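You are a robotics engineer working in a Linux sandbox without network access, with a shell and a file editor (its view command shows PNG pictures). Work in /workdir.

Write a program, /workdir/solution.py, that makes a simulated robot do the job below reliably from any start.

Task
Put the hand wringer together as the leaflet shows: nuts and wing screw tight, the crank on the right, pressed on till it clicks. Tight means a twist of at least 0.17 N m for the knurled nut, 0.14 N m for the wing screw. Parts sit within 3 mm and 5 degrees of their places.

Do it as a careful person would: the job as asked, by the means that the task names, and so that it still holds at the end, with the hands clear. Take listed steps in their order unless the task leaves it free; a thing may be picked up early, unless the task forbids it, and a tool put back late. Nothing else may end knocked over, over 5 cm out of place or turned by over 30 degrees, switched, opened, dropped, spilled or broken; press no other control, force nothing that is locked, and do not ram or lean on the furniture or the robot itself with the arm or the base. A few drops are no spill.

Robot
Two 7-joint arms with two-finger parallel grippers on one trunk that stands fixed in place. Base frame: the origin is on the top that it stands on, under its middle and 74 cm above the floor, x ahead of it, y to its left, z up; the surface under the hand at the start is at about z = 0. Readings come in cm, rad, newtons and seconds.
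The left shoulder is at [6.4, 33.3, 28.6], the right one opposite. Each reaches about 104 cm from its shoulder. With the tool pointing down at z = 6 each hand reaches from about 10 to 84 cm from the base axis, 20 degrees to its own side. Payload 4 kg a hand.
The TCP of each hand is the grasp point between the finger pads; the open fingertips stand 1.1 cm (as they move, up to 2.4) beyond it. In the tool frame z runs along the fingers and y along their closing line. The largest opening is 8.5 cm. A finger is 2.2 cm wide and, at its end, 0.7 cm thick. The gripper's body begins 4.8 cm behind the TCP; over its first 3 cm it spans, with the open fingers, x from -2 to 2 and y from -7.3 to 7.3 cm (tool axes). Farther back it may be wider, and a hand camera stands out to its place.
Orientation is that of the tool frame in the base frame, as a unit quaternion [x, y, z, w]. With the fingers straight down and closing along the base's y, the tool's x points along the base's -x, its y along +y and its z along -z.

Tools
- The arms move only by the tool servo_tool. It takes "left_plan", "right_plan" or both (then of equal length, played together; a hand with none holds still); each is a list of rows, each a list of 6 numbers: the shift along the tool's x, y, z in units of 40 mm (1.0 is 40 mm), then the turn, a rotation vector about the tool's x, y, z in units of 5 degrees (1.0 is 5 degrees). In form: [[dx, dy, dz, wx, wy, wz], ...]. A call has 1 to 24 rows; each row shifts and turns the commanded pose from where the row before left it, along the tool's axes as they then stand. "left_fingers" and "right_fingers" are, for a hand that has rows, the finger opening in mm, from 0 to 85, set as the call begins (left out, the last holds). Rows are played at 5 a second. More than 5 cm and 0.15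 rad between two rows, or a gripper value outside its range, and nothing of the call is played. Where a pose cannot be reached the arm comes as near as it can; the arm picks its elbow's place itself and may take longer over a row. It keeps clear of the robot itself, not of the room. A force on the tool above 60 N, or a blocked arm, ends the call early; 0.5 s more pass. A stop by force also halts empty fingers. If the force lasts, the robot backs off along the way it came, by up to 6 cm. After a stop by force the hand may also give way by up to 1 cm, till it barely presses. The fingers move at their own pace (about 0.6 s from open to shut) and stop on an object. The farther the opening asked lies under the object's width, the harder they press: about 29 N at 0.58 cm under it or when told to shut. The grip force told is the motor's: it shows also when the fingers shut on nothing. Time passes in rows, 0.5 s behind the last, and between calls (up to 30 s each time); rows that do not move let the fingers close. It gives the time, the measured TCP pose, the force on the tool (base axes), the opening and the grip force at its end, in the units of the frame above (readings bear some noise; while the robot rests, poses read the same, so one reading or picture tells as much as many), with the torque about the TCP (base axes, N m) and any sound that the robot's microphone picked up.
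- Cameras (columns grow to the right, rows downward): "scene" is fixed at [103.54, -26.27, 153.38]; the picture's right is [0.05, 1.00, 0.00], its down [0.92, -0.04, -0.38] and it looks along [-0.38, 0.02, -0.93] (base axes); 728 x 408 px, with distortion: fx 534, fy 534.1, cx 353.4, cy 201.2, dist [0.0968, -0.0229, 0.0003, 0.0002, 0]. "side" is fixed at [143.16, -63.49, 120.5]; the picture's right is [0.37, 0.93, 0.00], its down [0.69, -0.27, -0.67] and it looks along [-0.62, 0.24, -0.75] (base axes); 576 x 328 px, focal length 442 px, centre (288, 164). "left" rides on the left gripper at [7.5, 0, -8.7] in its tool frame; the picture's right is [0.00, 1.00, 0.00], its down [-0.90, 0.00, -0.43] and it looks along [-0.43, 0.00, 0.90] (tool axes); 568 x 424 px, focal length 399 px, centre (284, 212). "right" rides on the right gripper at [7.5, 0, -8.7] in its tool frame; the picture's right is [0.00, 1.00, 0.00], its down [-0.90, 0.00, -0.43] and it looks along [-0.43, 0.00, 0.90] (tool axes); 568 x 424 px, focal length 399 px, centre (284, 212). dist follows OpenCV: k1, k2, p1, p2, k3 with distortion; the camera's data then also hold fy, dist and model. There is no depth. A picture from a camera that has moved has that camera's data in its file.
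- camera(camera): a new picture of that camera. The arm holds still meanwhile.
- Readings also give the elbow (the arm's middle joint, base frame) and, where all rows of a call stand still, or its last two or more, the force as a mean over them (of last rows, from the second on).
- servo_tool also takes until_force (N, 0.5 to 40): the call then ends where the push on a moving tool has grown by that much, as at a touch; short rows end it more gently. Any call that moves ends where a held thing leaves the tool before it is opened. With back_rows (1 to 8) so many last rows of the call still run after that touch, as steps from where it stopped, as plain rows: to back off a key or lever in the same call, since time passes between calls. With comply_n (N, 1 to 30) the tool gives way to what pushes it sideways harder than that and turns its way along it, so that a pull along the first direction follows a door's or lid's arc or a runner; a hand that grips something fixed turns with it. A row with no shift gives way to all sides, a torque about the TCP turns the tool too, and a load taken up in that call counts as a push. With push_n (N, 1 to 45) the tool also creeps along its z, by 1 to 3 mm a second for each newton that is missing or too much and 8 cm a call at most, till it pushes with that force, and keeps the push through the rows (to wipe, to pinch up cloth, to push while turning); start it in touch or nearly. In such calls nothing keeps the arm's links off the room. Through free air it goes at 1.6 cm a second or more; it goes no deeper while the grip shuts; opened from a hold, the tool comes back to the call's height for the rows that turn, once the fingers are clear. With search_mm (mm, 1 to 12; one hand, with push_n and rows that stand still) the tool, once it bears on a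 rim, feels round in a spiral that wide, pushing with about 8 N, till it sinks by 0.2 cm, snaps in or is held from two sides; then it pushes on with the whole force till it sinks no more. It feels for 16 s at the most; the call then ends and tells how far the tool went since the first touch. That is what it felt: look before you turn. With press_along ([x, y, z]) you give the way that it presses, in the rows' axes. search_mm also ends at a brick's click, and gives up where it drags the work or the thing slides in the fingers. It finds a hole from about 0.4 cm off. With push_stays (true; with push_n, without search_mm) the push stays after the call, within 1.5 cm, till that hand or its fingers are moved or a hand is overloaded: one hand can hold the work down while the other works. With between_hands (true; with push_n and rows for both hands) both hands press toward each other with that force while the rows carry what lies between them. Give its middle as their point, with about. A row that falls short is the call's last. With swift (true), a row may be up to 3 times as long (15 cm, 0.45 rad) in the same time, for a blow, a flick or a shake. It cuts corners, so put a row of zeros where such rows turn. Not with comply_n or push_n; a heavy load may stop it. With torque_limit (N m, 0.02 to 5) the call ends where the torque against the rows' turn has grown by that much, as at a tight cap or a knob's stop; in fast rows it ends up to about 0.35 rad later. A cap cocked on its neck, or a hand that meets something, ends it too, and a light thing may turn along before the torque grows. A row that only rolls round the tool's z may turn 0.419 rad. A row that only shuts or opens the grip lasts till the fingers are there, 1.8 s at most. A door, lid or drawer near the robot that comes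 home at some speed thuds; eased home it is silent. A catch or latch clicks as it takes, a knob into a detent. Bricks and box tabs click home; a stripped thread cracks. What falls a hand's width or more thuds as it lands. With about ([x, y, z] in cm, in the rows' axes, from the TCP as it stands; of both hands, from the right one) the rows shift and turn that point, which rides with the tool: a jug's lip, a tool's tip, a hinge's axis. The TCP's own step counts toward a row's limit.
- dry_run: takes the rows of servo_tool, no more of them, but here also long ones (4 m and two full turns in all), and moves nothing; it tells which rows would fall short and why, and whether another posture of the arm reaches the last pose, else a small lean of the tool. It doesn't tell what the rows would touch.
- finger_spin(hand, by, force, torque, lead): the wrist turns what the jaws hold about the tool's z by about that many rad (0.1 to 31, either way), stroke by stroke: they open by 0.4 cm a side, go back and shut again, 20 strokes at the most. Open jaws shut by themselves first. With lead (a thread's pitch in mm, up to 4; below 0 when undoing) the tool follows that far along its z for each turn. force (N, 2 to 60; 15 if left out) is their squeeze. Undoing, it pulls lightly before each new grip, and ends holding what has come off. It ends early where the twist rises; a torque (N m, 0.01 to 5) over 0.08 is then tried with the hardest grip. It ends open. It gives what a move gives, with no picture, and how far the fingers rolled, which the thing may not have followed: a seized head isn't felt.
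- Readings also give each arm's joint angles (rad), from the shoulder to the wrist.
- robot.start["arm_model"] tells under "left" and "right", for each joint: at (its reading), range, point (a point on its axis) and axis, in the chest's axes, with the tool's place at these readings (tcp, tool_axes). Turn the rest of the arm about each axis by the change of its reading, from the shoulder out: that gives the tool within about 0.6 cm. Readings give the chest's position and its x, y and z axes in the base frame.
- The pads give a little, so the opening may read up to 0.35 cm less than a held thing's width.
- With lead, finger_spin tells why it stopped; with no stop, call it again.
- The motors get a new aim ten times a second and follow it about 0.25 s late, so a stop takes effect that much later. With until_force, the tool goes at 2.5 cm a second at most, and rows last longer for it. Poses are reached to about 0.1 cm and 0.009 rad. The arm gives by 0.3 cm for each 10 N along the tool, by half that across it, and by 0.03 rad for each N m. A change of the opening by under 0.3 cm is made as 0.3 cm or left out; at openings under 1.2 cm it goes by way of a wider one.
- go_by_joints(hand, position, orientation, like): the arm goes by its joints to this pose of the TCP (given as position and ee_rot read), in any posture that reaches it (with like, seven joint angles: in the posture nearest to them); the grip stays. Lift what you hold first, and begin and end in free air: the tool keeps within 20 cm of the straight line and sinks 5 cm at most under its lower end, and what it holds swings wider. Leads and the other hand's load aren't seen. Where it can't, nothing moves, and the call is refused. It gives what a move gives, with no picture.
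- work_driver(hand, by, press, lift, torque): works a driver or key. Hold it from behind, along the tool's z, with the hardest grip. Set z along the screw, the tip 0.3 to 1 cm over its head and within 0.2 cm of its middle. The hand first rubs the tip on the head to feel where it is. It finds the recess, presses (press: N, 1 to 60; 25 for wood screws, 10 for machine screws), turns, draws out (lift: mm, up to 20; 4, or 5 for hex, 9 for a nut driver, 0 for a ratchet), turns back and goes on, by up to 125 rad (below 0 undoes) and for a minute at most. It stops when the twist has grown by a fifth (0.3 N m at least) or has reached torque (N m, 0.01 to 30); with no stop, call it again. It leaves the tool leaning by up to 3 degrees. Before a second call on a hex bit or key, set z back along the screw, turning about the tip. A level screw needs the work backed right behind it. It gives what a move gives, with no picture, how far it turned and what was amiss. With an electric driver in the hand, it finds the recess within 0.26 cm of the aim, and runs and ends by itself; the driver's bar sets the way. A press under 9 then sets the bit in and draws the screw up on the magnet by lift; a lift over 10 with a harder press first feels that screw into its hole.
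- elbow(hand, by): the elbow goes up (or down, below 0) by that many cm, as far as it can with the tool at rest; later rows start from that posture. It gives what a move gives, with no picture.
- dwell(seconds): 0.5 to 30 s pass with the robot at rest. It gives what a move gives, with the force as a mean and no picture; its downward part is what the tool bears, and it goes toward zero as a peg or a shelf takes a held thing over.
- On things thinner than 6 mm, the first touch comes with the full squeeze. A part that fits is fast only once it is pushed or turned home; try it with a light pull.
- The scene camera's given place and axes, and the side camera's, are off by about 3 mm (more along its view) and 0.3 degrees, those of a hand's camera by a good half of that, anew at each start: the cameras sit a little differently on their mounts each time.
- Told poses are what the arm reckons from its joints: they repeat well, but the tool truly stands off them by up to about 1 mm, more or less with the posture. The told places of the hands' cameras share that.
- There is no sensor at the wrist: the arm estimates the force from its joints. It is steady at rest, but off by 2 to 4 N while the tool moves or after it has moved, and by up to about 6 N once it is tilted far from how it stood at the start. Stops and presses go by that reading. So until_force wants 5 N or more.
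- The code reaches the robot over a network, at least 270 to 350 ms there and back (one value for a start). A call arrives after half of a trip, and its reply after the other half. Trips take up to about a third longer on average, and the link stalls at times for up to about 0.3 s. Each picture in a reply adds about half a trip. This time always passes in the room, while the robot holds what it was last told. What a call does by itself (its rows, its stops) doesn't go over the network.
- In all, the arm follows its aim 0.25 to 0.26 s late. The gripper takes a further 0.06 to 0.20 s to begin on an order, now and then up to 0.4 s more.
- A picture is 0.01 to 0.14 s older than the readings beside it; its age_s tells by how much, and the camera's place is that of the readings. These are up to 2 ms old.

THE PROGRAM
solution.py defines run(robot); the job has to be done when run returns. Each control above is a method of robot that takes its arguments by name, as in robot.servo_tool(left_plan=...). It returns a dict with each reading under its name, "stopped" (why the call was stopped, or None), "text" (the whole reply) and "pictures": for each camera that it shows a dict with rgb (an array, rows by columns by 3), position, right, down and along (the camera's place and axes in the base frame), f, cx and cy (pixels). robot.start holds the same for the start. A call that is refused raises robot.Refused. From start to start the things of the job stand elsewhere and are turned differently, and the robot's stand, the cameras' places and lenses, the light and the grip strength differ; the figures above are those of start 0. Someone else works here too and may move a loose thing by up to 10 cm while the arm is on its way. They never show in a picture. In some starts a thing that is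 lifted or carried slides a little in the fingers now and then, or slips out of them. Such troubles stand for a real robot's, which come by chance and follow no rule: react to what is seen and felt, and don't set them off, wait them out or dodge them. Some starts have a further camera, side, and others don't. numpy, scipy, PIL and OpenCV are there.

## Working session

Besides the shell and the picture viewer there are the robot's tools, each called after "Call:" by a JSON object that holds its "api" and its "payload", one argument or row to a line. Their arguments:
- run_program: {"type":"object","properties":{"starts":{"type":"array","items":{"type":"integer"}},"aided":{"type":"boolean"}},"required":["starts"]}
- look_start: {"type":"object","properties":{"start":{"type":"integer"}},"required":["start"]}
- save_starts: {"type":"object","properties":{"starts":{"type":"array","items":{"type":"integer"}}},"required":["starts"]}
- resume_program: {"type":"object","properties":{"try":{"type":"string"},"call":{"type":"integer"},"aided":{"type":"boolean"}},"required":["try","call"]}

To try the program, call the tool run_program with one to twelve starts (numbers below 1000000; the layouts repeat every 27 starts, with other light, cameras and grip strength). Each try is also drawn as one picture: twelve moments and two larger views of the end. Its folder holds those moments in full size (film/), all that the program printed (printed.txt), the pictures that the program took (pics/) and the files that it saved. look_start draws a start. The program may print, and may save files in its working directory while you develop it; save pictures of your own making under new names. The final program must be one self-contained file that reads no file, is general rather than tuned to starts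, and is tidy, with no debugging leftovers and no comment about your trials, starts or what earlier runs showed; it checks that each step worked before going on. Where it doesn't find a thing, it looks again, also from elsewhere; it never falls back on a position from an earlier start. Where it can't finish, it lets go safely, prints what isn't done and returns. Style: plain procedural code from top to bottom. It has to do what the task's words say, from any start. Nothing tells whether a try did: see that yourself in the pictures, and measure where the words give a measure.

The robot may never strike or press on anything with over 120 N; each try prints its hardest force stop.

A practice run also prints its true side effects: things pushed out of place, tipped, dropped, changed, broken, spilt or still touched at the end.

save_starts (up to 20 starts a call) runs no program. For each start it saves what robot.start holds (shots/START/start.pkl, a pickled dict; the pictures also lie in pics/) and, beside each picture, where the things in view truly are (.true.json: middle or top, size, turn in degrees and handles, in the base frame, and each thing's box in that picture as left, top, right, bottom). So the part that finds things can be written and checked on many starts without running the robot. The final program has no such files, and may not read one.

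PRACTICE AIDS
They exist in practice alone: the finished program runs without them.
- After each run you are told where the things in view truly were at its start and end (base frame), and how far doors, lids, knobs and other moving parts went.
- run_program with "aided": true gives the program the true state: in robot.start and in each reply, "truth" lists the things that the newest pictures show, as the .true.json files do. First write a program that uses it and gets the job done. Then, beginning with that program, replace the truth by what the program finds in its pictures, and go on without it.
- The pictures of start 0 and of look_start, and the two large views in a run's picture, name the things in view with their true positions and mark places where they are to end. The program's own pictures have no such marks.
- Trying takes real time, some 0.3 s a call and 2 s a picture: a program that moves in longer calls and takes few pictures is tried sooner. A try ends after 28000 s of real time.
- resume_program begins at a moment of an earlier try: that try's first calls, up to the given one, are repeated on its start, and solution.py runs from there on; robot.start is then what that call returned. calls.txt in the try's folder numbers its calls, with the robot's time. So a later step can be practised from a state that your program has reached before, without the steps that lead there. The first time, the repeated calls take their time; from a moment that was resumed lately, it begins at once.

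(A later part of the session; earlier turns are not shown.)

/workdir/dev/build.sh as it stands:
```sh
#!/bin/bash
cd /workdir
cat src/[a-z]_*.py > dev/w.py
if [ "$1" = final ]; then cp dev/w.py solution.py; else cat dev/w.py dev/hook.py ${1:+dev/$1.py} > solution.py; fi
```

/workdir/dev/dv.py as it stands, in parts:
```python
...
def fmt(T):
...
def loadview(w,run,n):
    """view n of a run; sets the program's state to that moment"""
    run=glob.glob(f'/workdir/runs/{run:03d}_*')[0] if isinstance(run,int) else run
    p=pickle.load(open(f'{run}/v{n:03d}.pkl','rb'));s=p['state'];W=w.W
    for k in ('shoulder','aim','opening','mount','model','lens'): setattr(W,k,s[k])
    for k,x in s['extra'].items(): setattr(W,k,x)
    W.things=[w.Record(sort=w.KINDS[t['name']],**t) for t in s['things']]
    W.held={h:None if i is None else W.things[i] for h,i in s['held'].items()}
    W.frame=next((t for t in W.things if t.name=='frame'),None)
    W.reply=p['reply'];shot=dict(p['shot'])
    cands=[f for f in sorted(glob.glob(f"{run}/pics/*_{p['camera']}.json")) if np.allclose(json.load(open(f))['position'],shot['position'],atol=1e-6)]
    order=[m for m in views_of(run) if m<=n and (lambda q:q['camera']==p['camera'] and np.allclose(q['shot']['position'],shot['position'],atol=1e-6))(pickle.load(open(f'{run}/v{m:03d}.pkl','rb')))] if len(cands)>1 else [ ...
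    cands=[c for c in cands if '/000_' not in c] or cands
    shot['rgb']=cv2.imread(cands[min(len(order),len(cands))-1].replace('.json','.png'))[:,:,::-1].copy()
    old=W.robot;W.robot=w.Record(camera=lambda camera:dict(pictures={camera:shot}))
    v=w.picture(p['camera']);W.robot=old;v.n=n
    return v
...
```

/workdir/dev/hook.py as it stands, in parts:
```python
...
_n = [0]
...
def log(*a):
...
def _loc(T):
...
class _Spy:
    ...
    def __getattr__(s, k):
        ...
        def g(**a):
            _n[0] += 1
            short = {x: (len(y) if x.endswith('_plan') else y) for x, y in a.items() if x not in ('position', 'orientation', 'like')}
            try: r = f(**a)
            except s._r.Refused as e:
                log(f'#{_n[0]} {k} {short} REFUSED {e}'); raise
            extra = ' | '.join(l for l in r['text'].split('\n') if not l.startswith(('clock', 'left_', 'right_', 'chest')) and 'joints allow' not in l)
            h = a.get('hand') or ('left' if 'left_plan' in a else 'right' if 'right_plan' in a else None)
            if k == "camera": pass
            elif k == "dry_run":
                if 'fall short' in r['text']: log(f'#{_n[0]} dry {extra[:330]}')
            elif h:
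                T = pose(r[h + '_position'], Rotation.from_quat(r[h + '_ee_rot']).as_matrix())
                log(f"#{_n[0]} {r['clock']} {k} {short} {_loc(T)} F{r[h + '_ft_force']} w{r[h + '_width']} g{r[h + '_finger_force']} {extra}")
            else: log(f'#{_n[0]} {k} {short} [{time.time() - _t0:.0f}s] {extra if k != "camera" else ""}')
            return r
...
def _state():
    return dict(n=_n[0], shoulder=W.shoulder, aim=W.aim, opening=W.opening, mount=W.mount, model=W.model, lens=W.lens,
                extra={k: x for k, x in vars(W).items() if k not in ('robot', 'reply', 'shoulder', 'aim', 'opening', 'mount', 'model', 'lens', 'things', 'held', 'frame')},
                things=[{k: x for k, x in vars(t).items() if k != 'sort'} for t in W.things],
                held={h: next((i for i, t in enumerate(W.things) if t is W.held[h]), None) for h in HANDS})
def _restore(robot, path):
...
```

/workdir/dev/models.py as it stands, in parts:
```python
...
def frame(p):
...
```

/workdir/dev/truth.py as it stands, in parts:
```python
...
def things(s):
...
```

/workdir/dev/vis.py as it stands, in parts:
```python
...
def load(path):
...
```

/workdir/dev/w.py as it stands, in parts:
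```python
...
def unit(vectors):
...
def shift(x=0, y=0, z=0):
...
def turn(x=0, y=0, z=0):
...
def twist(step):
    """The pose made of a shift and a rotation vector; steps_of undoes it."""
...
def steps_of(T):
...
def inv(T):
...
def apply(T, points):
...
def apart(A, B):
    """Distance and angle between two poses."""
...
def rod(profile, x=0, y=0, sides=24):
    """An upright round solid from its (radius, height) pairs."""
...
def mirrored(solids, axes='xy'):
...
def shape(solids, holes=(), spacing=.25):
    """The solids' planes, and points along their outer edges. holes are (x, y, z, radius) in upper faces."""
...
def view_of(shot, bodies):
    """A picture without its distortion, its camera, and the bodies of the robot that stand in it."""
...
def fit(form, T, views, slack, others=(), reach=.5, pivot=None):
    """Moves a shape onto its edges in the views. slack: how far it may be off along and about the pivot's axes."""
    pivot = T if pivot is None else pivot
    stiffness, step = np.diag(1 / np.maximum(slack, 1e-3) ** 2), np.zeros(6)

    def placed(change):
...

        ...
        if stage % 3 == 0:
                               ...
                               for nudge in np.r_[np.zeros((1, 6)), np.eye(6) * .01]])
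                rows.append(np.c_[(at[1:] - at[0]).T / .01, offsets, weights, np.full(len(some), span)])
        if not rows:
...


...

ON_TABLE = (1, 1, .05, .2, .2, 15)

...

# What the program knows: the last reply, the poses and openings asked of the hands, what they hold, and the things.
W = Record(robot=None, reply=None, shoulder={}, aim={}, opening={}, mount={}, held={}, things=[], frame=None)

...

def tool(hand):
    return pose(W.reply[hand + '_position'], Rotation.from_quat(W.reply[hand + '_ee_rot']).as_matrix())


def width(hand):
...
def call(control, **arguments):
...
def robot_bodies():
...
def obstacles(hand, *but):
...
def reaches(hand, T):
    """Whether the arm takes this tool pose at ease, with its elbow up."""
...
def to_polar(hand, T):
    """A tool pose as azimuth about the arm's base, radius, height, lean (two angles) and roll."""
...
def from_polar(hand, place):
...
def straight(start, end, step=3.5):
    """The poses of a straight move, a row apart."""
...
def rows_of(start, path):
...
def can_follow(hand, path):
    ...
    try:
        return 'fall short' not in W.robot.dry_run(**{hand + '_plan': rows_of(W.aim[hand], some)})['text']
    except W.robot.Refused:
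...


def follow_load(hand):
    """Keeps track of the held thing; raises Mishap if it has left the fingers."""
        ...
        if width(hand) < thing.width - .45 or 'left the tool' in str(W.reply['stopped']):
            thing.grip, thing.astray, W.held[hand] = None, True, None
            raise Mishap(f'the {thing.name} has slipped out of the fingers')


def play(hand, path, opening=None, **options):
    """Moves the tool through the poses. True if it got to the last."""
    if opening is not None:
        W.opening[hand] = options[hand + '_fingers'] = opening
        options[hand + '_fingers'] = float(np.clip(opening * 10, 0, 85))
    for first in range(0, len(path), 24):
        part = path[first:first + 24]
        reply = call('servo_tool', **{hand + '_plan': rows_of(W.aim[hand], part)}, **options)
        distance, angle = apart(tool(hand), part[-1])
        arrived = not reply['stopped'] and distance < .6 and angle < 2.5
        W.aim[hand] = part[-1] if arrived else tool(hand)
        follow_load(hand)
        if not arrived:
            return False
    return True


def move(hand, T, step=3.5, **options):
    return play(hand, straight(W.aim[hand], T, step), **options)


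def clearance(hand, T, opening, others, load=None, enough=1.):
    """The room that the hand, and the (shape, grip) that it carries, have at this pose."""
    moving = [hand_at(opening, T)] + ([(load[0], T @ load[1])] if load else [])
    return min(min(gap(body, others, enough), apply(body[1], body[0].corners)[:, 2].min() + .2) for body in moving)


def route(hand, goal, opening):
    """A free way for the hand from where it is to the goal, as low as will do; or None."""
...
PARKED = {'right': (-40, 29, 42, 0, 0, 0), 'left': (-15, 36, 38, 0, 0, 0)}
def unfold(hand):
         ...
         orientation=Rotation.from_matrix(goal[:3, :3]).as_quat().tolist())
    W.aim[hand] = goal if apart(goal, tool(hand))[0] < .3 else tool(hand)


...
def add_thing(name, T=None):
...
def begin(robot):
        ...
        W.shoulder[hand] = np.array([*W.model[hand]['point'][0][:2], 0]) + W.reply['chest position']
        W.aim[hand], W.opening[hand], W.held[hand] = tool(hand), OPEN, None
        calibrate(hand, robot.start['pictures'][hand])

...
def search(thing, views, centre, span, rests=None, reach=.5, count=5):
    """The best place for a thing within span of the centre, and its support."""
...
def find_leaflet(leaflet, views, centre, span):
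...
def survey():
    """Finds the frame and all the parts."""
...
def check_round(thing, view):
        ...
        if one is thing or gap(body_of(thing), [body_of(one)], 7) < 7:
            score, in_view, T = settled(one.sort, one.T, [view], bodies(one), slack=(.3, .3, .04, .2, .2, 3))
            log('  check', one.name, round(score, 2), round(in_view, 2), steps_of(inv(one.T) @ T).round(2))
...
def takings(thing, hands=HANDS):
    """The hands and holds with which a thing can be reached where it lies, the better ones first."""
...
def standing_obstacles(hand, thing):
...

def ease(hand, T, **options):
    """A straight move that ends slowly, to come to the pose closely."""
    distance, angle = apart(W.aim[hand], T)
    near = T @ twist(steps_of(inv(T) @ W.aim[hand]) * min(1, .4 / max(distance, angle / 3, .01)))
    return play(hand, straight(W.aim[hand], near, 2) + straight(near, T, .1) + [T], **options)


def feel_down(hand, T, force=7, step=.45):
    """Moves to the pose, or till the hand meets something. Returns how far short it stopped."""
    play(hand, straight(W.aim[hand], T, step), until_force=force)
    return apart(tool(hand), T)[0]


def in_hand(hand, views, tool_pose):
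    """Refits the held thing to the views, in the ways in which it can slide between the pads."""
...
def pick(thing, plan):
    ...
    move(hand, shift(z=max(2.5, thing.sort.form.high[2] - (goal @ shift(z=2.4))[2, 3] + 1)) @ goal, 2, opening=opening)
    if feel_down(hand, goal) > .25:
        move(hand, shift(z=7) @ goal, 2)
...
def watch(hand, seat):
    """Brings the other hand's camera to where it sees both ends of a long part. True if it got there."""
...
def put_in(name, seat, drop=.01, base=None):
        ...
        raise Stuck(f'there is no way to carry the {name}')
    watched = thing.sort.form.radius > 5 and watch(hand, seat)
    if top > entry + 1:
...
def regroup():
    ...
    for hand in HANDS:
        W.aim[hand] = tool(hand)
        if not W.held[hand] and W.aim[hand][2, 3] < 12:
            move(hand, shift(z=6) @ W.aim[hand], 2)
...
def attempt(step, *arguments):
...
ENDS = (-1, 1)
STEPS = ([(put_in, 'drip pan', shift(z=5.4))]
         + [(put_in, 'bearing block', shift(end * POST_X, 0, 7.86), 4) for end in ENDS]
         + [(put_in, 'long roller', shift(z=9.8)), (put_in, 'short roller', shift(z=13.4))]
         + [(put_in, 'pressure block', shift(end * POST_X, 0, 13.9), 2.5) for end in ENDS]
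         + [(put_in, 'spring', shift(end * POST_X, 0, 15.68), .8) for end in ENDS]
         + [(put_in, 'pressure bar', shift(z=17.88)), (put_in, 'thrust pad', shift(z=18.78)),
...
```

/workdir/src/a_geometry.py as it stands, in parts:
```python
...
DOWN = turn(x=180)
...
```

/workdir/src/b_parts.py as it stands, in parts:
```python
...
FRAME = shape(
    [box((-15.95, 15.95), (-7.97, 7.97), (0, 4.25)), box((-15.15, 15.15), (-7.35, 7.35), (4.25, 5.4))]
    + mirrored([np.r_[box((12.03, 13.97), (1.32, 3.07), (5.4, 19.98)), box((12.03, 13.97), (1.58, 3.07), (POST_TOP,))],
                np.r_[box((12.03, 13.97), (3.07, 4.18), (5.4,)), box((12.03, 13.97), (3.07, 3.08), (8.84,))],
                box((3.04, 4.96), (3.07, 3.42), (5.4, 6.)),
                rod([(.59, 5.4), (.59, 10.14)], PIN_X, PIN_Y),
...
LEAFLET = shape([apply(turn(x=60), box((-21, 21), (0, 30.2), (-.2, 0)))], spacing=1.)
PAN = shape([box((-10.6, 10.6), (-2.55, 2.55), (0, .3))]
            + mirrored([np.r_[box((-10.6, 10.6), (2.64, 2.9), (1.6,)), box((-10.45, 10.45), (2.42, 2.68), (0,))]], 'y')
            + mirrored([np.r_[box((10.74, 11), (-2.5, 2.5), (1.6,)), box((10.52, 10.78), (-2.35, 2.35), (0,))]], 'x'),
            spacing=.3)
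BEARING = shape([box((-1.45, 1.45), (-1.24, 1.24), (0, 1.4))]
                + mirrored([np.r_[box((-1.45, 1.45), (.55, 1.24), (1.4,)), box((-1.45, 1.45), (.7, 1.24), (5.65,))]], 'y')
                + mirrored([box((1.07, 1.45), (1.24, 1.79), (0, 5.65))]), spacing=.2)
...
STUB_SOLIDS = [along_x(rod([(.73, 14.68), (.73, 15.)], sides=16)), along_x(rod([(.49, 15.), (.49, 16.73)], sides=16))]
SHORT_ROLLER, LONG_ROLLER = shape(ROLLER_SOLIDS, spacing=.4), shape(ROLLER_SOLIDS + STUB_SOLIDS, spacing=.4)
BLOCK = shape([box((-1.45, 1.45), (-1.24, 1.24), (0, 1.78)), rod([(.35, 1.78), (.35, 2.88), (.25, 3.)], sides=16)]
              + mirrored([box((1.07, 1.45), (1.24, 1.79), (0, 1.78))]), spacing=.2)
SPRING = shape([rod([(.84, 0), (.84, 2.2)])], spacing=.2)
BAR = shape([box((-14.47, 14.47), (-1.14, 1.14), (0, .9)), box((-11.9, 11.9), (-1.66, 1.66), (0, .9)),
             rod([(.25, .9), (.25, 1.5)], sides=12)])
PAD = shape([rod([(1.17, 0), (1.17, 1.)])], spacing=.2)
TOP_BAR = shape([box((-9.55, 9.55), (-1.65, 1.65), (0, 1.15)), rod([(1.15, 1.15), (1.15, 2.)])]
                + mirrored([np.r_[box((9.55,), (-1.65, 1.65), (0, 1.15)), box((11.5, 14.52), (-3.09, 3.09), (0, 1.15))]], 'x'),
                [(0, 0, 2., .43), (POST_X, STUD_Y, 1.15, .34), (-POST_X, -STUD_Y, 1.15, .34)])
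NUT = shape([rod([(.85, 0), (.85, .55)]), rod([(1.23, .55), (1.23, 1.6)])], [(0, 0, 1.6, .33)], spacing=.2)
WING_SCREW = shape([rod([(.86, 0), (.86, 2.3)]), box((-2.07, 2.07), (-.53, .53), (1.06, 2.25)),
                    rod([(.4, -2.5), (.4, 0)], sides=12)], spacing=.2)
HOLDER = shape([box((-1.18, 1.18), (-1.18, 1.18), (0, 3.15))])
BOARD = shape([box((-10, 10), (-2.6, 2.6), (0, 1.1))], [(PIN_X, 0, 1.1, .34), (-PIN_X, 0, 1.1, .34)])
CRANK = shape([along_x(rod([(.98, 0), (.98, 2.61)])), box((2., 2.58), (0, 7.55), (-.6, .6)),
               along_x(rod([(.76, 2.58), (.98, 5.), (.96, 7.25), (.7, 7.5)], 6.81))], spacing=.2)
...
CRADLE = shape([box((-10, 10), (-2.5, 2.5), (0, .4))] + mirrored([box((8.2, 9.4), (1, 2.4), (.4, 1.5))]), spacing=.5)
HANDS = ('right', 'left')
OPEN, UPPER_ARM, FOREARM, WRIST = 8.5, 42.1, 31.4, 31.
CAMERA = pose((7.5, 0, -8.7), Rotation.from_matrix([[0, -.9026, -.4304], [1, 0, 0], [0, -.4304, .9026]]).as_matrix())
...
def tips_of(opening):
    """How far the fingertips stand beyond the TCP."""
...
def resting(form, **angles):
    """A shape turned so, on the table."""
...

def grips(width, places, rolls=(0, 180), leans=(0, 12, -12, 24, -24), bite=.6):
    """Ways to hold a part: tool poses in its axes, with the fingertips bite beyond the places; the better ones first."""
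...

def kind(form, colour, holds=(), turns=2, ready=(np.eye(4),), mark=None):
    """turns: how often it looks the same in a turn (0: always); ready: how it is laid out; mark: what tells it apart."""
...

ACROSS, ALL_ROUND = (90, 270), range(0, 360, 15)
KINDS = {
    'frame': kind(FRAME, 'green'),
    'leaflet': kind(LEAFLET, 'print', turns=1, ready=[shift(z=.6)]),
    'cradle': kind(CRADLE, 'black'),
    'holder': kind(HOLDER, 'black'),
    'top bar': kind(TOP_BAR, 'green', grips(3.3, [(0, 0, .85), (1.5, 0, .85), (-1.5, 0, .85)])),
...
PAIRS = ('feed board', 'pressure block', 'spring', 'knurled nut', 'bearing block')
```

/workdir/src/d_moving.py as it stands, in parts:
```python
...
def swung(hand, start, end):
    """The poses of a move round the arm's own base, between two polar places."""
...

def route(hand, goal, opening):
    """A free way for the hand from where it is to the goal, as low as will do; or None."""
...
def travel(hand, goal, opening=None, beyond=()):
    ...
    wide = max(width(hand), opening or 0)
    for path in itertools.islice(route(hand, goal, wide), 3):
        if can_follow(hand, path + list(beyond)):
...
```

View /workdir/v/a.png

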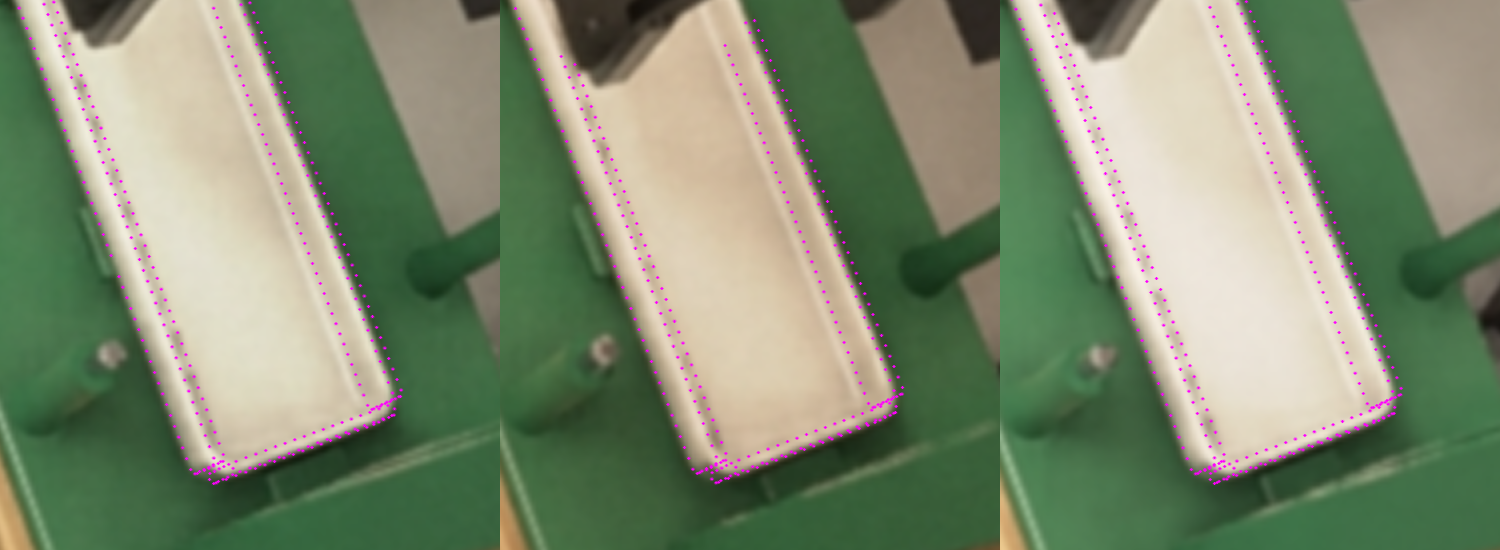

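```bash
cd /workdir && python3 - <<'E'
p='src/b_parts.py';s=open(p).read()
i=s.index("PAN = shape");j=s.index("BEARING = shape")
s=s[:i]+"PAN = shape([np.concatenate(mirrored([rod([(.5, 0), (.5, 1.57)], 10.5, 2.4)]))], spacing=.3)\n"+s[j:]
s=s.replace("(4.25, 5.4))]","(4.25, 5.48))]")
open(p,'w').write(s)

p='src/c_seeing.py';s=open(p).read()
s=s.replace("offsets, weights, np.full(len(some), span)])","offsets, weights * min(1, 9 / np.sqrt(len(some))),\n                                  np.full(len(some), span)])")
s=s.replace("ON_TABLE = (1, 1, .05, .2, .2, 15)","ON_TABLE = (1, 1, .02, .1, .1, 15)")
open(p,'w').write(s)

p='src/d_moving.py';s=open(p).read()
i=s.index("def play(hand");j=s.index("def clearance")
s=s[:i]+'''def play(hand, path, opening=None, **options):
    """Moves the tool through the poses, ending with a short row. True if it got to the last."""
    if opening is not None:
        options[hand + '_fingers'] = float(np.clip(opening * 10, 0, 85))
    back = steps_of(inv(path[-1]) @ ([tool(hand)] + path)[-2])
    size = max(np.linalg.norm(back[:3]) / .25, np.linalg.norm(back[3:]) / 1.3)
    if size > 1.9:
        path = path[:-1] + [path[-1] @ twist(back / size), path[-1]]
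    rows = rows_of(tool(hand), path)
    for first in range(0, len(path), 24):
        reply = call('servo_tool', **{hand + '_plan': rows[first:first + 24]}, **options)
        follow_load(hand)
        distance, angle = apart(tool(hand), path[first:first + 24][-1])
        if reply['stopped'] or distance > 1 or angle > 3:
            return False
    return True


def move(hand, T, step=3.5, **options):
    return play(hand, straight(tool(hand), T, step), **options)


def lift(hand, by, step=2):
    return move(hand, shift(z=by) @ tool(hand), step)


'''+s[j:]
s=s.replace("    W.aim[hand] = goal if apart(goal, tool(hand))[0] < .3 else tool(hand)\n","")
s=s.replace("W.aim[hand]","tool(hand)").replace("shoulder={}, aim={}, opening={}, mount","shoulder={}, mount")
s=s.replace("move(hand, shift(z=2) @ tool(hand))","lift(hand, 2)")
s=s.replace("the last reply, the poses and openings asked of the hands, what they hold, and the things.","the last reply, where the cameras sit, what the hands hold, and the things.")
open(p,'w').write(s)

p='src/e_knowing.py';s=open(p).read()
s=s.replace("W.aim[hand], W.opening[hand], W.held[hand] = tool(hand), OPEN, None","W.held[hand] = None")
open(p,'w').write(s)

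p='src/f_handling.py';s=open(p).read()
i=s.index("def ease(");j=s.index("def in_hand")
s=s[:i]+'''def ease(hand, T, **options):
    """Comes to a pose closely, from just above it: the arm does not follow the very shortest moves."""
    return play(hand, straight(tool(hand), shift(z=.5) @ T, 2) + [shift(z=.25) @ T, T], **options)


def feel_down(hand, T, force=7, step=.45):
    """Moves to the pose, or till the hand meets something. Returns how far short it stopped."""
    play(hand, straight(tool(hand), T, step), until_force=force)
    return apart(tool(hand), T)[0]


'''+s[j:]
s=s.replace("        W.aim[hand] = tool(hand)\n","").replace("W.aim[hand]","tool(hand)")
s=s.replace("slack=(.3, .3, .04, .2, .2, 3)","slack=(.3, .3, .02, .1, .1, 3)")
s=s.replace("watched = thing.sort.form.radius > 5 and watch(hand, seat)","watched = bool(thing.sort.form.radius > 5 and watch(hand, seat))")
s=s.replace("if feel_down(hand, goal) > .25:","if feel_down(hand, goal) > .3:")
open(p,'w').write(s)

p='src/z_run.py';s=open(p).read()
s=s.replace("shift(z=5.4)","shift(z=5.48)")
open(p,'w').write(s)

for p in ('dev/hook.py','dev/dv.py'):
    s=open(p).read()
    s=s.replace("aim=W.aim, opening=W.opening, ","").replace("'aim', 'opening', ","").replace("'aim','opening',","")
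    open(p,'w').write(s)
E
cat > dev/x_a.py <<'E'
def _main(robot):
    import json
    cfg = json.load(open('/workdir/dev/cfg.json'))
    if robot.start['clock'] > 0:
        _restore(robot, f"/workdir/runs/{cfg['resume']}")
    else:
        begin(robot)
        survey()
        W.step = 0
    while W.step < min(len(STEPS), cfg.get('until', 99)):
        pickle.dump(_state(), open(f's{W.step}.pkl', 'wb'))
        log('=====', W.step, *STEPS[W.step][1:2], 'call', _n[0], 'clock', W.reply['clock'], f'cpu {time.process_time():.0f} wall {time.time() - _t0:.0f}')
        attempt(*STEPS[W.step])
        W.step += 1
    pickle.dump(_state(), open(f's{W.step}.pkl', 'wb'))
    log('===== end', W.step, 'call', _n[0])
def run(robot):
    import traceback
    try: _main(robot)
    except Exception as e:
        log('CRASH', ''.join(traceback.format_exc().splitlines(True)[-9:])); print(getattr(W, 'step', None), repr(e)[:100])
E
cat > dev/fake.py <<'E'
"""kinematic stand-in: checks plans on the layouts. usage: fake.py start... (V=1 for log)"""
from dv import *
import w,truth,traceback,collections
from w import *
V=os.environ.get('V')
w.log=(lambda *a:print(*a)) if V else (lambda *a:notes.append(a) if a[0] in('relay','MISHAP','note') else 0)
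w._loc=lambda T:fmt(inv(W.frame.T)@T)
WIDTH={}
class Fake:
    Refused=ValueError
    def __init__(s):
        s.T={h:from_polar(h,PARKED[h]) for h in HANDS};s.w={h:8.53 for h in HANDS};s.clock=0;s.pics=0
    def reply(s,stopped=None):
        r=dict(stopped=stopped,text='',clock=round(s.clock))
        for h in HANDS:
            T=s.T[h];line=apply(T,(0,0,-WRIST))-W.shoulder[h];L=min(np.linalg.norm(line),73.4);line=unit(line)
            c=(UPPER_ARM**2+L*L-FOREARM**2)/(2*UPPER_ARM*L);up=unit((0,0,1)-line*line[2])
            r.update({h+'_position':T[:3,3].tolist(),h+'_ee_rot':Rotation.from_matrix(T[:3,:3]).as_quat(),h+'_width':s.w[h],h+'_elbow':W.shoulder[h]+UPPER_ARM*(line*c+up*np.sqrt(max(0,1-c*c))),h+'_ft_force':[0,0,0],h+'_moment':[0,0,0]})
        return r
    def servo_tool(s,**a):
        h='left' if 'left_plan' in a else 'right';rows=a[h+'_plan'];assert 0<len(rows)<=24
        for r in rows:
            r=np.array(r)*(4,4,4,5,5,5)
            assert np.linalg.norm(r[:3])<=5 and (np.linalg.norm(r[3:])<=8.59 or np.linalg.norm(r[3:5])<.01 and abs(r[5])<24),r
            s.T[h]=s.T[h]@twist(r)
        if h+'_fingers' in a:
            f=a[h+'_fingers']/10;s.w[h]=f+.7 if f<s.w[h] and len(rows)<=4 and not np.abs(rows).max()>1e-6 and f>0 else f
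        s.clock+=len(rows)*.2+1
        return s.reply()
    def dry_run(s,**a):
        h='left' if 'left_plan' in a else 'right';T=s.T[h];ok=True
        for r in a[h+'_plan']:
            T=T@twist(np.array(r)*(4,4,4,5,5,5));L=np.linalg.norm(apply(T,(0,0,-WRIST))-W.shoulder[h]);ok&=25<L<73.2
        return dict(text='' if ok else 'fall short')
def picture(c):
    W.robot.pics+=1
    return Record(camera=c,T=tool(c)@CAMERA if c in HANDS else None,offset=np.eye(4),bodies=[])
w.picture=w.on_frame=picture
w.check_round=lambda *a:True
w.fit=lambda form,T,*a,**k:T
w.support=lambda *a,**k:(1.,1.)
exec(open('/workdir/dev/fake_more.py').read()) if os.path.exists('/workdir/dev/fake_more.py') else 0
ref=pickle.load(open('/workdir/runs/012_start2/s0.pkl','rb'))
LAY=pickle.load(open('/workdir/dev/layouts.pkl','rb'))
for st in map(int,sys.argv[1:]):
    notes=[];t0=time.time()
    for k in ('shoulder','mount','model','lens'): setattr(W,k,ref[k])
    W.things=[];W.held={h:None for h in HANDS}
    for name,T in LAY[st]: add_thing(name,T.copy())
    W.frame=W.things[0];W.robot=Fake();W.reply=W.robot.reply()
    try:
        for i,step in enumerate(STEPS):
            w.log('=====',i,step[1:2]);attempt(*step)
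        res='ok'
    except Exception as e:
        res=f'step {i} '+(repr(e) if isinstance(e,Stuck) else traceback.format_exc()[-700:])
    print(st,res,f'sim {W.robot.clock:.0f} pics {W.robot.pics} cpu {time.time()-t0:.0f}',[' '.join(map(str,n[:2])).replace('relay ','r:')[:30] for n in notes],flush=True)
E
cat > dev/mklay.py <<'E'
from dv import *
import w,truth
from w import *
w.log=lambda *a:0;w._loc=lambda T:''
LAY={}
for s in range(27):
    st=pickle.load(open(f'/workdir/shots/{s}/start.pkl','rb'))
    W.robot=Record(start=st);W.reply=st;W.things=[]
    for h in HANDS: W.shoulder[h]=np.array([*st['arm_model'][h]['point'][0][:2],0])+st['chest position']
    views=[view_of(shot,robot_bodies()) for shot in st['pictures'].values()]
    W.frame=add_thing('frame',shift(39.59,-31.16)@turn(z=135));L=add_thing('leaflet');find_leaflet(L,views,W.frame.T[:2,3],55)
    for t in truth.things(s):
        n={'coil spring':'spring'}.get(t['name'],t['name'])
        if n not in KINDS or n in('wing screw','crank','leaflet','frame'): continue
        T=shift(*t['centre'][:2])@turn(z=t['yaw'])
        if 'roller' in n:
            T=shift(*((68.0,-40.95) if 'long' in n else (42.6,-15.45)))@turn(z=135);add_thing('cradle',T);T=T@shift(z=2.2)
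        add_thing(n,T)
    add_thing('holder',shift(5.75,-7.05)@turn(z=135));add_thing('wing screw',shift(5.75,-7.05,3.15)@turn(z=135))
    C=add_thing('crank');sc,C.T=search(C,views,(25,-4),14)
    cnt={n:sum(t.name==n for t in W.things) for n in KINDS}
    print(s,fmt(inv(W.frame.T)@L.T),'crank',round(sc,2),fmt(C.T) if C.T is not None else None,[n for n in KINDS if cnt[n]!=1+(n in PAIRS or n=='cradle')])
    if C.T is None: W.things.pop()
    LAY[s]=[(t.name,t.T) for t in W.things]
pickle.dump(LAY,open('/workdir/dev/layouts.pkl','wb'))
E
dev/build.sh x_a; cd dev; python3 mklay.py | sed -E 's/ +/ /g'
```

```text
0 [-35.79 14.42 0.59] [0.05 0.02 5.65] crank 0.79 [25.73 -8.24 0.97] [-180. -0. 144.1] []
1 [-32.22 13.41 0.59] [0.01 0.09 1.1 ] crank 0.68 [25.69 -8.05 0.97] [-180. 0. 138.19] []
2 [-28.42 18.15 0.59] [ 0.04 -0.01 8.06] crank 0.51 [24.17 -7.67 0.97] [-180. -0. 137.87] []
3 [-31.12 12.77 0.6 ] [ 0.01 -0.06 -2.27] crank 0.38 [26.64 -5.53 0.97] [-180. 0. 140.1] []
4 [-27.61 23.31 0.59] [ 0.07 0.01 -4.14] crank 0.76 [23.23 -7.06 0.97] [-180. 0. 120.76] []
5 [-31.63 17.62 0.61] [-0.04 0.01 2.29] crank 0.57 [25.31 -7.24 0.98] [-180. 0. 130.1] []
6 [-34.54 21.01 0.59] [ 0.05 0.03 16.55] crank 0.53 [25.58 -8.12 0.97] [-180. -0. 135.7] []
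7 [-41.76 21.56 0.58] [ 0.06 0.02 -7.28] crank 0.52 [23.3 -7.82 0.97] [-180. -0. 115.53] []
8 [-24.42 20.79 0.6 ] [0.01 0.03 1.68] crank 0.57 [21.56 -6.13 0.97] [180. -0. 135.66] []
9 [-27.48 16.46 0.6 ] [-0.01 -0.05 11.62] crank 0.77 [25.69 -7.49 0.97] [-180. 0. 139.01] []
10 [-44.46 17.8 0.59] [ 0.02 0.02 -8.93] crank 0.71 [24.52 -6.79 0.97] [-180. 0. 153.23] []
11 [-37.46 19.15 0.61] [-0.06 0.05 6.51] crank 0.86 [23.95 -8.25 0.97] [180. -0. 129.55] []
12 [-41.33 18.19 0.58] [ 0.08 -0.01 -10.04] crank 0.79 [24.09 -4.64 0.97] [180. 0. 131.85] []
13 [-45.85 15.28 0.61] [-0.06 -0. -5.96] crank 0.79 [21.47 -7.37 0.97] [180. -0. 111.85] []
14 [-29.6 16.04 0.59] [ 0.03 -0.02 -11.82] crank 0.77 [26.12 -3.65 0.97] [180. -0.01 127.14] []
15 [-25.59 19.53 0.6 ] [0.01 0. 3.07] crank 0.92 [26.15 -6.68 0.97] [180. 0. 128.23] []
16 [-38.03 20.67 0.6 ] [ 0.01 0.02 12.02] crank 0.5 [27.66 -4.8 0.97] [-180. -0. 163.91] []
17 [-26.51 16.62 0.59] [ 0.06 -0.01 16.59] crank 0.7 [26.39 -7.2 0.97] [-180. -0.01 142.96] []
18 [-36.14 25.36 0.62] [-0.08 -0. 6.03] crank 0.82 [22.14 -7.71 0.97] [180. -0. 123.44] []
19 [-29.16 20.85 0.6 ] [ 0.01 0.01 -12.13] crank 0.78 [23.06 -8.37 0.97] [180. -0. 134.56] []
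20 [-35.57 17.04 0.61] [-0.06 -0.01 13.19] crank 0.59 [25.13 -6.06 0.97] [180. 0. 156.75] []
21 [-39.29 10.4 0.59] [ 0.03 -0.03 -2.53] crank 0.69 [23.26 -7.07 0.97] [-180. -0. 134.99] []
22 [-40.06 21.68 0.6 ] [ 0.02 0.02 -14.15] crank 0.52 [24.72 -5.92 0.97] [180. -0. 131.01] []
23 [-33.06 14.58 0.58] [ 0.07 0.01 -13.72] crank 0.81 [25.64 -5.98 0.97] [-180. 0. 145.14] []
24 [-27.49 17.29 0.59] [ 0.07 -0.03 -1.3 ] crank 0.57 [26.26 -7.7 0.97] [-180. -0. 129.94] []
25 [-25.31 24.46 0.59] [ 0.04 0.01 14.21] crank 0.79 [23.93 -6.15 0.97] [180. -0. 140.19] []
26 [-38.21 21.56 0.59] [ 0.01 0. -19.87] crank 0.67 [25.13 -6.66 0.96] [-180. -0. 133.68] []
```

```bash
cd /workdir/dev; export OMP_NUM_THREADS=1 OPENBLAS_NUM_THREADS=1; (timeout 500 python3 fake.py 0 2 4 > /tmp/a.txt &  timeout 500 python3 fake.py 1 3 9 >/tmp/b.txt; wait); cat /tmp/a.txt /tmp/b.txt
```

```text
0 step 10 Stuck('the thrust pad is out of reach') sim 400 pics 77 cpu 51 ['r:bearing block', 'r:thrust pad']
2 step 6 Stuck('the pressure block is out of reach') sim 235 pics 48 cpu 5 ['r:pressure block']
4 ok sim 476 pics 92 cpu 5 ['r:bearing block']
1 ok sim 438 pics 89 cpu 6 []
3 step 5 Stuck('the pressure block is out of reach') sim 200 pics 43 cpu 5 ['r:pressure block']
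9 step 8 Stuck('there is no way to carry the spring') sim 321 pics 61 cpu 3 []
```

```bash
cd /workdir && python3 - <<'E'
p='src/b_parts.py';s=open(p).read()
i=s.index("def grips(");j=s.index("def kind(")
s=s[:i]+'''def grips(width, place, rolls=(0, 180), slides=(0,), leans=(0, 12, -12, 24, -24, 36, -36), bite=.6, cost=0.):
    """Ways to hold a part: tool poses in its axes, with the fingertips bite beyond the place."""
    return [Record(width=width, cost=cost + abs(lean) / 12 + abs(slide),
                   T=shift(*place) @ turn(z=roll) @ shift(slide) @ turn(y=lean) @ DOWN @ shift(z=bite - tips_of(width)))
            for slide in slides for roll in rolls for lean in leans]


'''+s[j:]
i=s.index("ACROSS, ALL_ROUND");j=s.index("PAIRS =")
s=s[:i]+'''ACROSS, ALL_ROUND, ASIDE = (90, 270), range(0, 360, 15), (0, .45, -.45)
KINDS = {
    'frame': kind(FRAME, 'green'),
    'leaflet': kind(LEAFLET, 'print', turns=1, ready=[shift(z=.6)]),
    'cradle': kind(CRADLE, 'black'),
    'holder': kind(HOLDER, 'black'),
    'top bar': kind(TOP_BAR, 'green', grips(3.3, (0, 0, .85))),
    'feed board': kind(BOARD, 'wood', grips(5.2, (0, 0, .85))),
    'long roller': kind(LONG_ROLLER, 'pale', grips(3.6, (0, 0, 0), bite=1.1), 1, [shift(z=2.2)],
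                        shape(STUB_SOLIDS, spacing=.1)),
    'short roller': kind(SHORT_ROLLER, 'pale', grips(3.6, (0, 0, 0), bite=1.1), ready=[shift(z=2.2)]),
    'drip pan': kind(PAN, 'pale', grips(5.8, (0, 0, 1.))),
    'pressure bar': kind(BAR, 'pale', grips(3.35, (0, 0, .8))),
    'crank': kind(CRANK, 'green', (), 1, [resting(CRANK), resting(CRANK, x=180)]),
    'pressure block': kind(BLOCK, 'red', grips(2.9, (0, 0, 1.1), ACROSS) + grips(3.58, (0, 0, 1.1), slides=(1, -1), cost=2)),
    'spring': kind(SPRING, 'blue', grips(1.7, (0, 0, 1.6), ALL_ROUND, ASIDE), 0),
    'thrust pad': kind(PAD, 'orange', grips(2.35, (0, 0, .85), ALL_ROUND, ASIDE), 0),
    'knurled nut': kind(NUT, 'brass', grips(2.46, (0, 0, 1.1), ALL_ROUND, ASIDE), 0),
    'bearing block': kind(BEARING, 'black', grips(2.9, (0, 0, 4.95), ACROSS) + grips(3.58, (0, 0, 4.5), slides=(1, -1), cost=2)),
    'wing screw': kind(WING_SCREW, 'black', grips(1.72, (0, 0, 1.5)), ready=[shift(z=3.15)]),
}
'''+s[j:]
open(p,'w').write(s)
E
dev/build.sh x_a; cat > dev/fk.sh <<'E'
#!/bin/bash
cd /workdir/dev; export OMP_NUM_THREADS=1 OPENBLAS_NUM_THREADS=1
a=();b=();i=0; for s in ${@:-$(seq 0 26)}; do if ((i++%2)); then b+=($s); else a+=($s); fi; done
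(timeout 570 python3 fake.py ${a[@]} > /tmp/a.txt 2>&1 &  timeout 570 python3 fake.py ${b[@]} >/tmp/b.txt 2>&1; wait); cat /tmp/a.txt /tmp/b.txt | sed "s/'//g"
E
chmod +x dev/fk.sh; dev/fk.sh
```

```text
0 ok sim 470 pics 92 cpu 8 [r:bearing block]
2 ok sim 434 pics 92 cpu 5 [r:pressure block]
4 ok sim 476 pics 92 cpu 6 [r:bearing block]
6 step 10 Stuck(there is no way to carry the thrust pad) sim 424 pics 79 cpu 6 [r:pressure block]
8 step 8 Stuck(there is no way to carry the spring) sim 323 pics 61 cpu 3 []
10 step 1 Stuck(there is no way to carry the bearing block) sim 64 pics 13 cpu 1 []
12 ok sim 452 pics 92 cpu 5 [r:pressure block]
14 step 6 Stuck(the pressure block is out of reach) sim 271 pics 51 cpu 28 [r:bearing block, r:pressure block]
16 ok sim 494 pics 95 cpu 6 [r:bearing block, r:pressure block]
18 ok sim 434 pics 89 cpu 5 []
20 ok sim 435 pics 92 cpu 5 [r:pressure block]
22 ok sim 465 pics 92 cpu 6 [r:pressure block]
24 step 1 Stuck(there is no way to carry the bearing block) sim 67 pics 13 cpu 1 []
26 step 2 Stuck(the bearing block is out of reach) sim 85 pics 16 cpu 17 [r:bearing block]
1 ok sim 438 pics 89 cpu 7 []
3 ok sim 471 pics 95 cpu 5 [r:pressure block, r:pressure block]
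5 step 2 Stuck(there is no way to carry the bearing block) sim 127 pics 21 cpu 1 [r:bearing block]
7 step 6 Stuck(there is no way to put the pressure block down) sim 254 pics 50 cpu 3 [r:pressure block]
9 step 8 Stuck(there is no way to carry the spring) sim 321 pics 61 cpu 3 []
11 step 1 Stuck(the bearing block is out of reach) sim 45 pics 11 cpu 6 [r:bearing block]
13 step 2 Stuck(there is no way to carry the bearing block) sim 101 pics 18 cpu 1 []
15 ok sim 454 pics 92 cpu 5 [r:pressure block]
17 step 6 Stuck(the pressure block is out of reach) sim 242 pics 48 cpu 28 [r:pressure block]
19 ok sim 461 pics 92 cpu 5 [r:pressure block]
21 step 1 Stuck(there is no way to carry the bearing block) sim 64 pics 13 cpu 1 []
23 ok sim 443 pics 92 cpu 5 [r:pressure block]
25 ok sim 432 pics 89 cpu 5 []
```

```bash
cd /workdir/dev; cat > fake_more.py <<'E'
_travel=w.travel
def travel(hand,goal,opening=None,beyond=()):
    r=_travel(hand,goal,opening,beyond)
    if not r and os.environ.get('D'):
        held=W.held[hand];load=held and (held.sort.form,held.grip);o=obstacles(hand)
        print('   travel fails',hand,w._loc(tool(hand)),'->',w._loc(goal),'polar',to_polar(hand,tool(hand)),to_polar(hand,goal),'room',[round(clearance(hand,T,width(hand),o,load,3),2) for T in (tool(hand),goal)],'routes',len(list(route(hand,goal,width(hand)))),reaches(hand,goal))
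    return r
w.travel=travel
E
D=1 ./fk.sh 6 8 10 24 5 7 13 21 11 26 | sed -E 's/ +/ /g' | cut -c1-260 | awk '/travel/{n++; if(n<=2)print; next}{n=0;print}'
```

```text
 travel fails left [ 37.95 -39.62 38. ] [-180. 0. -150.] -> [11. 19.11 12.71] [-180. 0. -110.] polar [-15. 36. 38. 0. 0. -0.] [-80.02 70.98 12.71 0. -0. 105.02] room [3, np.float64(2.66)] routes 0 True
 travel fails left [ 37.95 -39.62 38. ] [-180. 0. -150.] -> [10.87 18.77 12.67] [180. -12. 70.] polar [-15. 36. 38. 0. 0. -0.] [-79.74 70.89 12.67 -11.61 -3.05 -75.26] room [3, np.float64(1.11)] routes 0 True
6 step 10 Stuck(there is no way to carry the thrust pad) sim 424 pics 79 cpu 7 [r:pressure block]
 travel fails right [20.86 8.96 10.56] [-180. 24. -70.] -> [-13. -0.72 30.03] [-180. 24. -90.] polar [ 39.32 16.16 10.56 -10.4 21.63 25.68] [ -9. 43.83 30.03 -19.42 14.11 54. ] room [np.float64(1.33), np.float64(0.79)] routes 0 True
10 step 1 Stuck(there is no way to carry the bearing block) sim 64 pics 13 cpu 1 []
 travel fails left [16.37 14.02 10.71] [-180. 0. -106.] -> [13. 0. 30.18] [180. 0. 90.] polar [-79.04 63.67 10.71 0. -0. 108.04] [-66.07 60.15 30.18 0. 0. -68.93] room [np.float64(0.99), np.float64(0.79)] routes 0 True
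5 step 2 Stuck(there is no way to carry the bearing block) sim 127 pics 21 cpu 2 [r:bearing block]
 travel fails left [13.75 11.69 10.71] [180. 0. 92.] -> [13. 0. 30.18] [180. 0. 90.] polar [-76.03 64.62 10.71 0. 0. -56.97] [-66.07 60.15 30.18 0. 0. -68.93] room [np.float64(1.73), np.float64(0.79)] routes 0 True
13 step 2 Stuck(there is no way to carry the bearing block) sim 101 pics 18 cpu 1 []
11 step 1 Stuck(the bearing block is out of reach) sim 45 pics 11 cpu 6 [r:bearing block]
 travel fails left [43.42 11.17 7.38] [180. 12. 118.] -> [13. 0.38 26.85] [180. 12. 90.] polar [-96.91 41.67 7.38 2.1 11.81 -10.09] [-66.41 60.29 26.85 11.17 4.38 -68.59] room [np.float64(1.34), np.float64(1.13)] routes 0 True
8 step 8 Stuck(there is no way to carry the spring) sim 323 pics 61 cpu 4 []
 travel fails right [19.17 7.09 10.38] [180. 36. -63.] -> [-13. -1.04 29.85] [-180. 36. -90.] polar [ 34.63 18.26 10.38 -21.85 28.61 37.37] [ -8.66 44.02 29.85 -29. 21.33 53.66] room [np.float64(0.4), np.float64(0.79)] routes 0 True
24 step 1 Stuck(there is no way to carry the bearing block) sim 67 pics 13 cpu 1 []
 travel fails right [21. 1.54 6.65] [180. 24. -11.] -> [39.69 -6. 5.65] [180. 24. 0.] polar [ 41.45 23.55 6.65 -23.8 3.11 82.55] [ 74.03 35.51 5.65 -20.98 11.65 60.97] room [np.float64(1.41), 3] routes 0 True
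7 step 6 Stuck(there is no way to put the pressure block down) sim 254 pics 50 cpu 3 [r:pressure block]
 travel fails right [21.22 5.36 10.67] [180. 12. -60.] -> [-13. -0.37 30.14] [-180. 12. -90.] polar [41.4 19.72 10.67 -6.64 10. 33.6 ] [-9.37 43.62 30.14 -9.75 6.99 54.37] room [np.float64(1.37), np.float64(0.79)] routes 0 True
21 step 1 Stuck(there is no way to carry the bearing block) sim 64 pics 13 cpu 1 []
 travel fails left [ 37.95 -39.62 38. ] [-180. 0. -150.] -> [17.07 16.63 12.67] [-180. 12. -91.] polar [-15. 36. 38. 0. 0. -0.] [-81.31 64.6 12.67 -9.79 -6.94 125.31] room [3, np.float64(1.14)] routes 0 True
 travel fails left [ 37.95 -39.62 38. ] [-180. 0. -150.] -> [17.06 16.28 12.56] [180. -24. 89.] polar [-15. 36. 38. 0. 0. -0.] [-81.05 64.4 12.56 -19.65 -13.78 -54.95] room [3, np.float64(0.39)] routes 0 True
26 step 2 Stuck(the bearing block is out of reach) sim 85 pics 16 cpu 30 [r:bearing block]
```

```bash
cd /workdir && python3 - <<'E'
p='src/d_moving.py';s=open(p).read()
i=s.index("def route(");j=s.index("def travel(")
s=s[:i]+'''def routes(hand, goal, opening):
    """Free ways for the hand from where it is to the goal: plain ones, low before high, and then winding ones."""
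    held, ends = W.held[hand], (tool(hand), goal)
    load, others = held and (held.sort.form, held.grip), obstacles(hand)
    rooms = [clearance(hand, T, opening, others, load, 1.5) - .1 for T in ends]
    start, end = (to_polar(hand, T) for T in ends)
    chance = np.random.default_rng(0)

    def free(a, b):
        for share in chance.permutation(np.linspace(0, 1, 2 * len(swung(hand, a, b)) + 2)[1:]):
            T = from_polar(hand, a + (b - a) * share)
            need = min([1.3] + [room + .05 * apart(T, one)[0] for room, one in zip(rooms, ends)])
            if clearance(hand, T, opening, others, load, need) < need:
                return False
        return True

    def through(places):
        legs = [swung(hand, a, b) for a, b in zip(places, places[1:]) if np.abs(a - b).max() > .01]
        return [T for leg in legs for T in leg + leg[-1:]][:-1] or [goal]

    def raised(place, height):
        higher = [np.r_[place[0], place[1] + pull, max(height, place[2]), place[3:]]
                  for pull in sorted(np.arange(-21, 21.5, 1.5), key=abs)]
        return next((one for one in higher if reaches(hand, from_polar(hand, one))), place)

    for height in (0, 12, 20, 28, 34, 40):
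        places = [start, raised(start, height), raised(end, height), end] if height else [start, end]
        if all(free(a, b) for a, b in zip(places, places[1:])):
            yield through(places)
    trees = [[start]], [[end]]
    for trial in range(600):
        tree, facing_tree = trees[trial % 2], trees[1 - trial % 2]
        stem = tree[chance.integers(len(tree))]
        place = stem[-1] + chance.uniform() * ((0, 0, 16, 0, 0, 0) + chance.normal(size=6) * (10, 7, 8, 12, 12, 35))
        if place[2] < 48 and abs(place[5]) < 170 and reaches(hand, from_polar(hand, place)) and free(stem[-1], place):
            tree.append(stem + [place])
            other = max(facing_tree, key=lambda way: way[-1][2] + 15 * chance.uniform())
            if free(place, other[-1]):
                yield through((tree[-1] + other[::-1])[::1 - 2 * (trial % 2)])


'''+s[j:]
s=s.replace("itertools.islice(route(hand, goal, wide), 3)","itertools.islice(routes(hand, goal, wide), 4)")
open(p,'w').write(s)
E
sed -i 's/len(list(route(hand,goal,width(hand))))/next(routes(hand,goal,width(hand)),None) is not None/' dev/fake_more.py; dev/build.sh x_a; D=1 dev/fk.sh 6 8 10 24 5 7 13 21 11 26 9 14 17| sed -E 's/ +/ /g' | cut -c1-260 | awk '/travel/{n++; if(n<=1)print; next}{n=0;print}'
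```

```text
6 ok sim 481 pics 92 cpu 7 [r:pressure block]
10 ok sim 475 pics 92 cpu 5 [r:pressure block]
5 ok sim 464 pics 92 cpu 5 [r:bearing block]
13 ok sim 452 pics 92 cpu 4 [r:pressure block]
11 step 1 Stuck(the bearing block is out of reach) sim 45 pics 11 cpu 5 [r:bearing block]
9 ok sim 436 pics 89 cpu 4 []
17 ok sim 459 pics 92 cpu 5 [r:pressure block]
8 ok sim 444 pics 89 cpu 6 []
24 ok sim 457 pics 89 cpu 5 []
7 ok sim 456 pics 92 cpu 5 [r:pressure block]
21 ok sim 453 pics 92 cpu 5 [r:pressure block]
26 ok sim 449 pics 89 cpu 5 []
14 ok sim 481 pics 95 cpu 6 [r:bearing block, r:pressure block]
```

```bash
cd /workdir/dev; cat > t6.py <<'E'
import sys;sys.argv=sys.argv[:1]
exec(open('fake.py').read())
for k in ('shoulder','mount','model','lens'): setattr(W,k,ref[k])
W.things=[];W.held={h:None for h in HANDS}
for name,T in LAY[11]: add_thing(name,T.copy())
W.frame=W.things[0];W.robot=Fake();W.reply=W.robot.reply()
for t in W.things:
    if t.sort.form.radius<5: print(t.name,w._loc(t.T))
for t in W.things:
    if t.name=='bearing block':
        o=standing_obstacles(None,t)
        print([(h,round(hold.cost,1),round(float(min(clearance(h,shift(z=u)@t.T@hold.T,hold.width+.8,o) for u in (0,3,7))),2)) for h,hold in takings(t)])
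E
python3 t6.py | sed -E 's/ +/ /g'
```

```text
bearing block [22.03 16.57 0. ] [0. 0. 2.]
bearing block [17.01 13.81 0. ] [ 0. 0. -15.]
pressure block [22.1 2.78 0. ] [ 0. 0. 17.]
pressure block [24.85 10.34 0. ] [ 0. 0. 19.]
spring [34.33 2.99 0. ] [ 0. 0. -26.]
spring [33.98 8.86 0. ] [ 0. 0. -37.]
thrust pad [21.32 -7.62 0. ] [ 0. 0. -15.]
knurled nut [31.43 16.64 0. ] [ 0. 0. -29.]
knurled nut [39.63 -9.81 0. ] [ 0. 0. -25.]
holder [40.98 6.88 0. ] [0. 0. 0.]
wing screw [40.98 6.88 3.15] [0. 0. 0.]
[('left', 0.0, -4.22), ('left', 0.0, -1.67), ('left', 1.0, -4.49), ('left', 1.0, -3.83), ('left', 1.0, 0.29), ('left', 1.0, -4.49), ('left', 2.0, -4.11), ('left', 2.0, -1.32), ('left', 2.0, 0.09), ('left', 2.0, -4.06), ('right', 3.0, 0.0), ('left', 3.0, -2.93), ('left', 3.0, -3.0), ('left', 3.0, 0.0), ('left', 3.0, 0.0), ('left', 3.0, -3.0), ('left', 3.0, -2.93), ('left', 4.0, -1.82), ('left', 4.0, -2.99), ('left', 4.0, -2.94), ('left', 4.0, -2.76), ('left', 4.0, -2.76), ('left', 4.0, -2.94), ('left', 4.0, -2.99), ('left', 4.0, -1.82), ('left', 5.0, -2.81), ('left', 5.0, -2.12), ('left', 5.0, -1.82), ('left', 5.0, -1.82), ('left', 5.0, -2.12), ('left', 5.0, -2.81), ('left', 6.0, -2.05), ('left', 6.0, -1.16), ('left', 6.0, -1.16), ('left', 6.0, -2.05)]
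[('left', 0.0, -2.13), ('left', 0.0, 0.74), ('left', 1.0, -4.21), ('left', 1.0, -0.07), ('left', 1.0, -1.23), ('left', 1.0, -2.02), ('right', 2.0, -1.83), ('left', 2.0, -4.56), ('left', 2.0, -0.94), ('left', 2.0, -1.83), ('left', 2.0, -4.56), ('right', 3.0, -4.52), ('left', 3.0, 0.96), ('left', 3.0, 0.7), ('left', 3.0, -4.29), ('left', 3.0, -4.52), ('left', 3.0, -4.52), ('left', 3.0, -4.29), ('left', 4.0, 1.0), ('left', 4.0, 0.7), ('left', 4.0, 0.83), ('left', 4.0, 0.46), ('left', 5.0, 0.71), ('left', 5.0, 0.17), ('left', 5.0, 0.17), ('left', 5.0, 0.71), ('right', 6.0, 1.0)]
```

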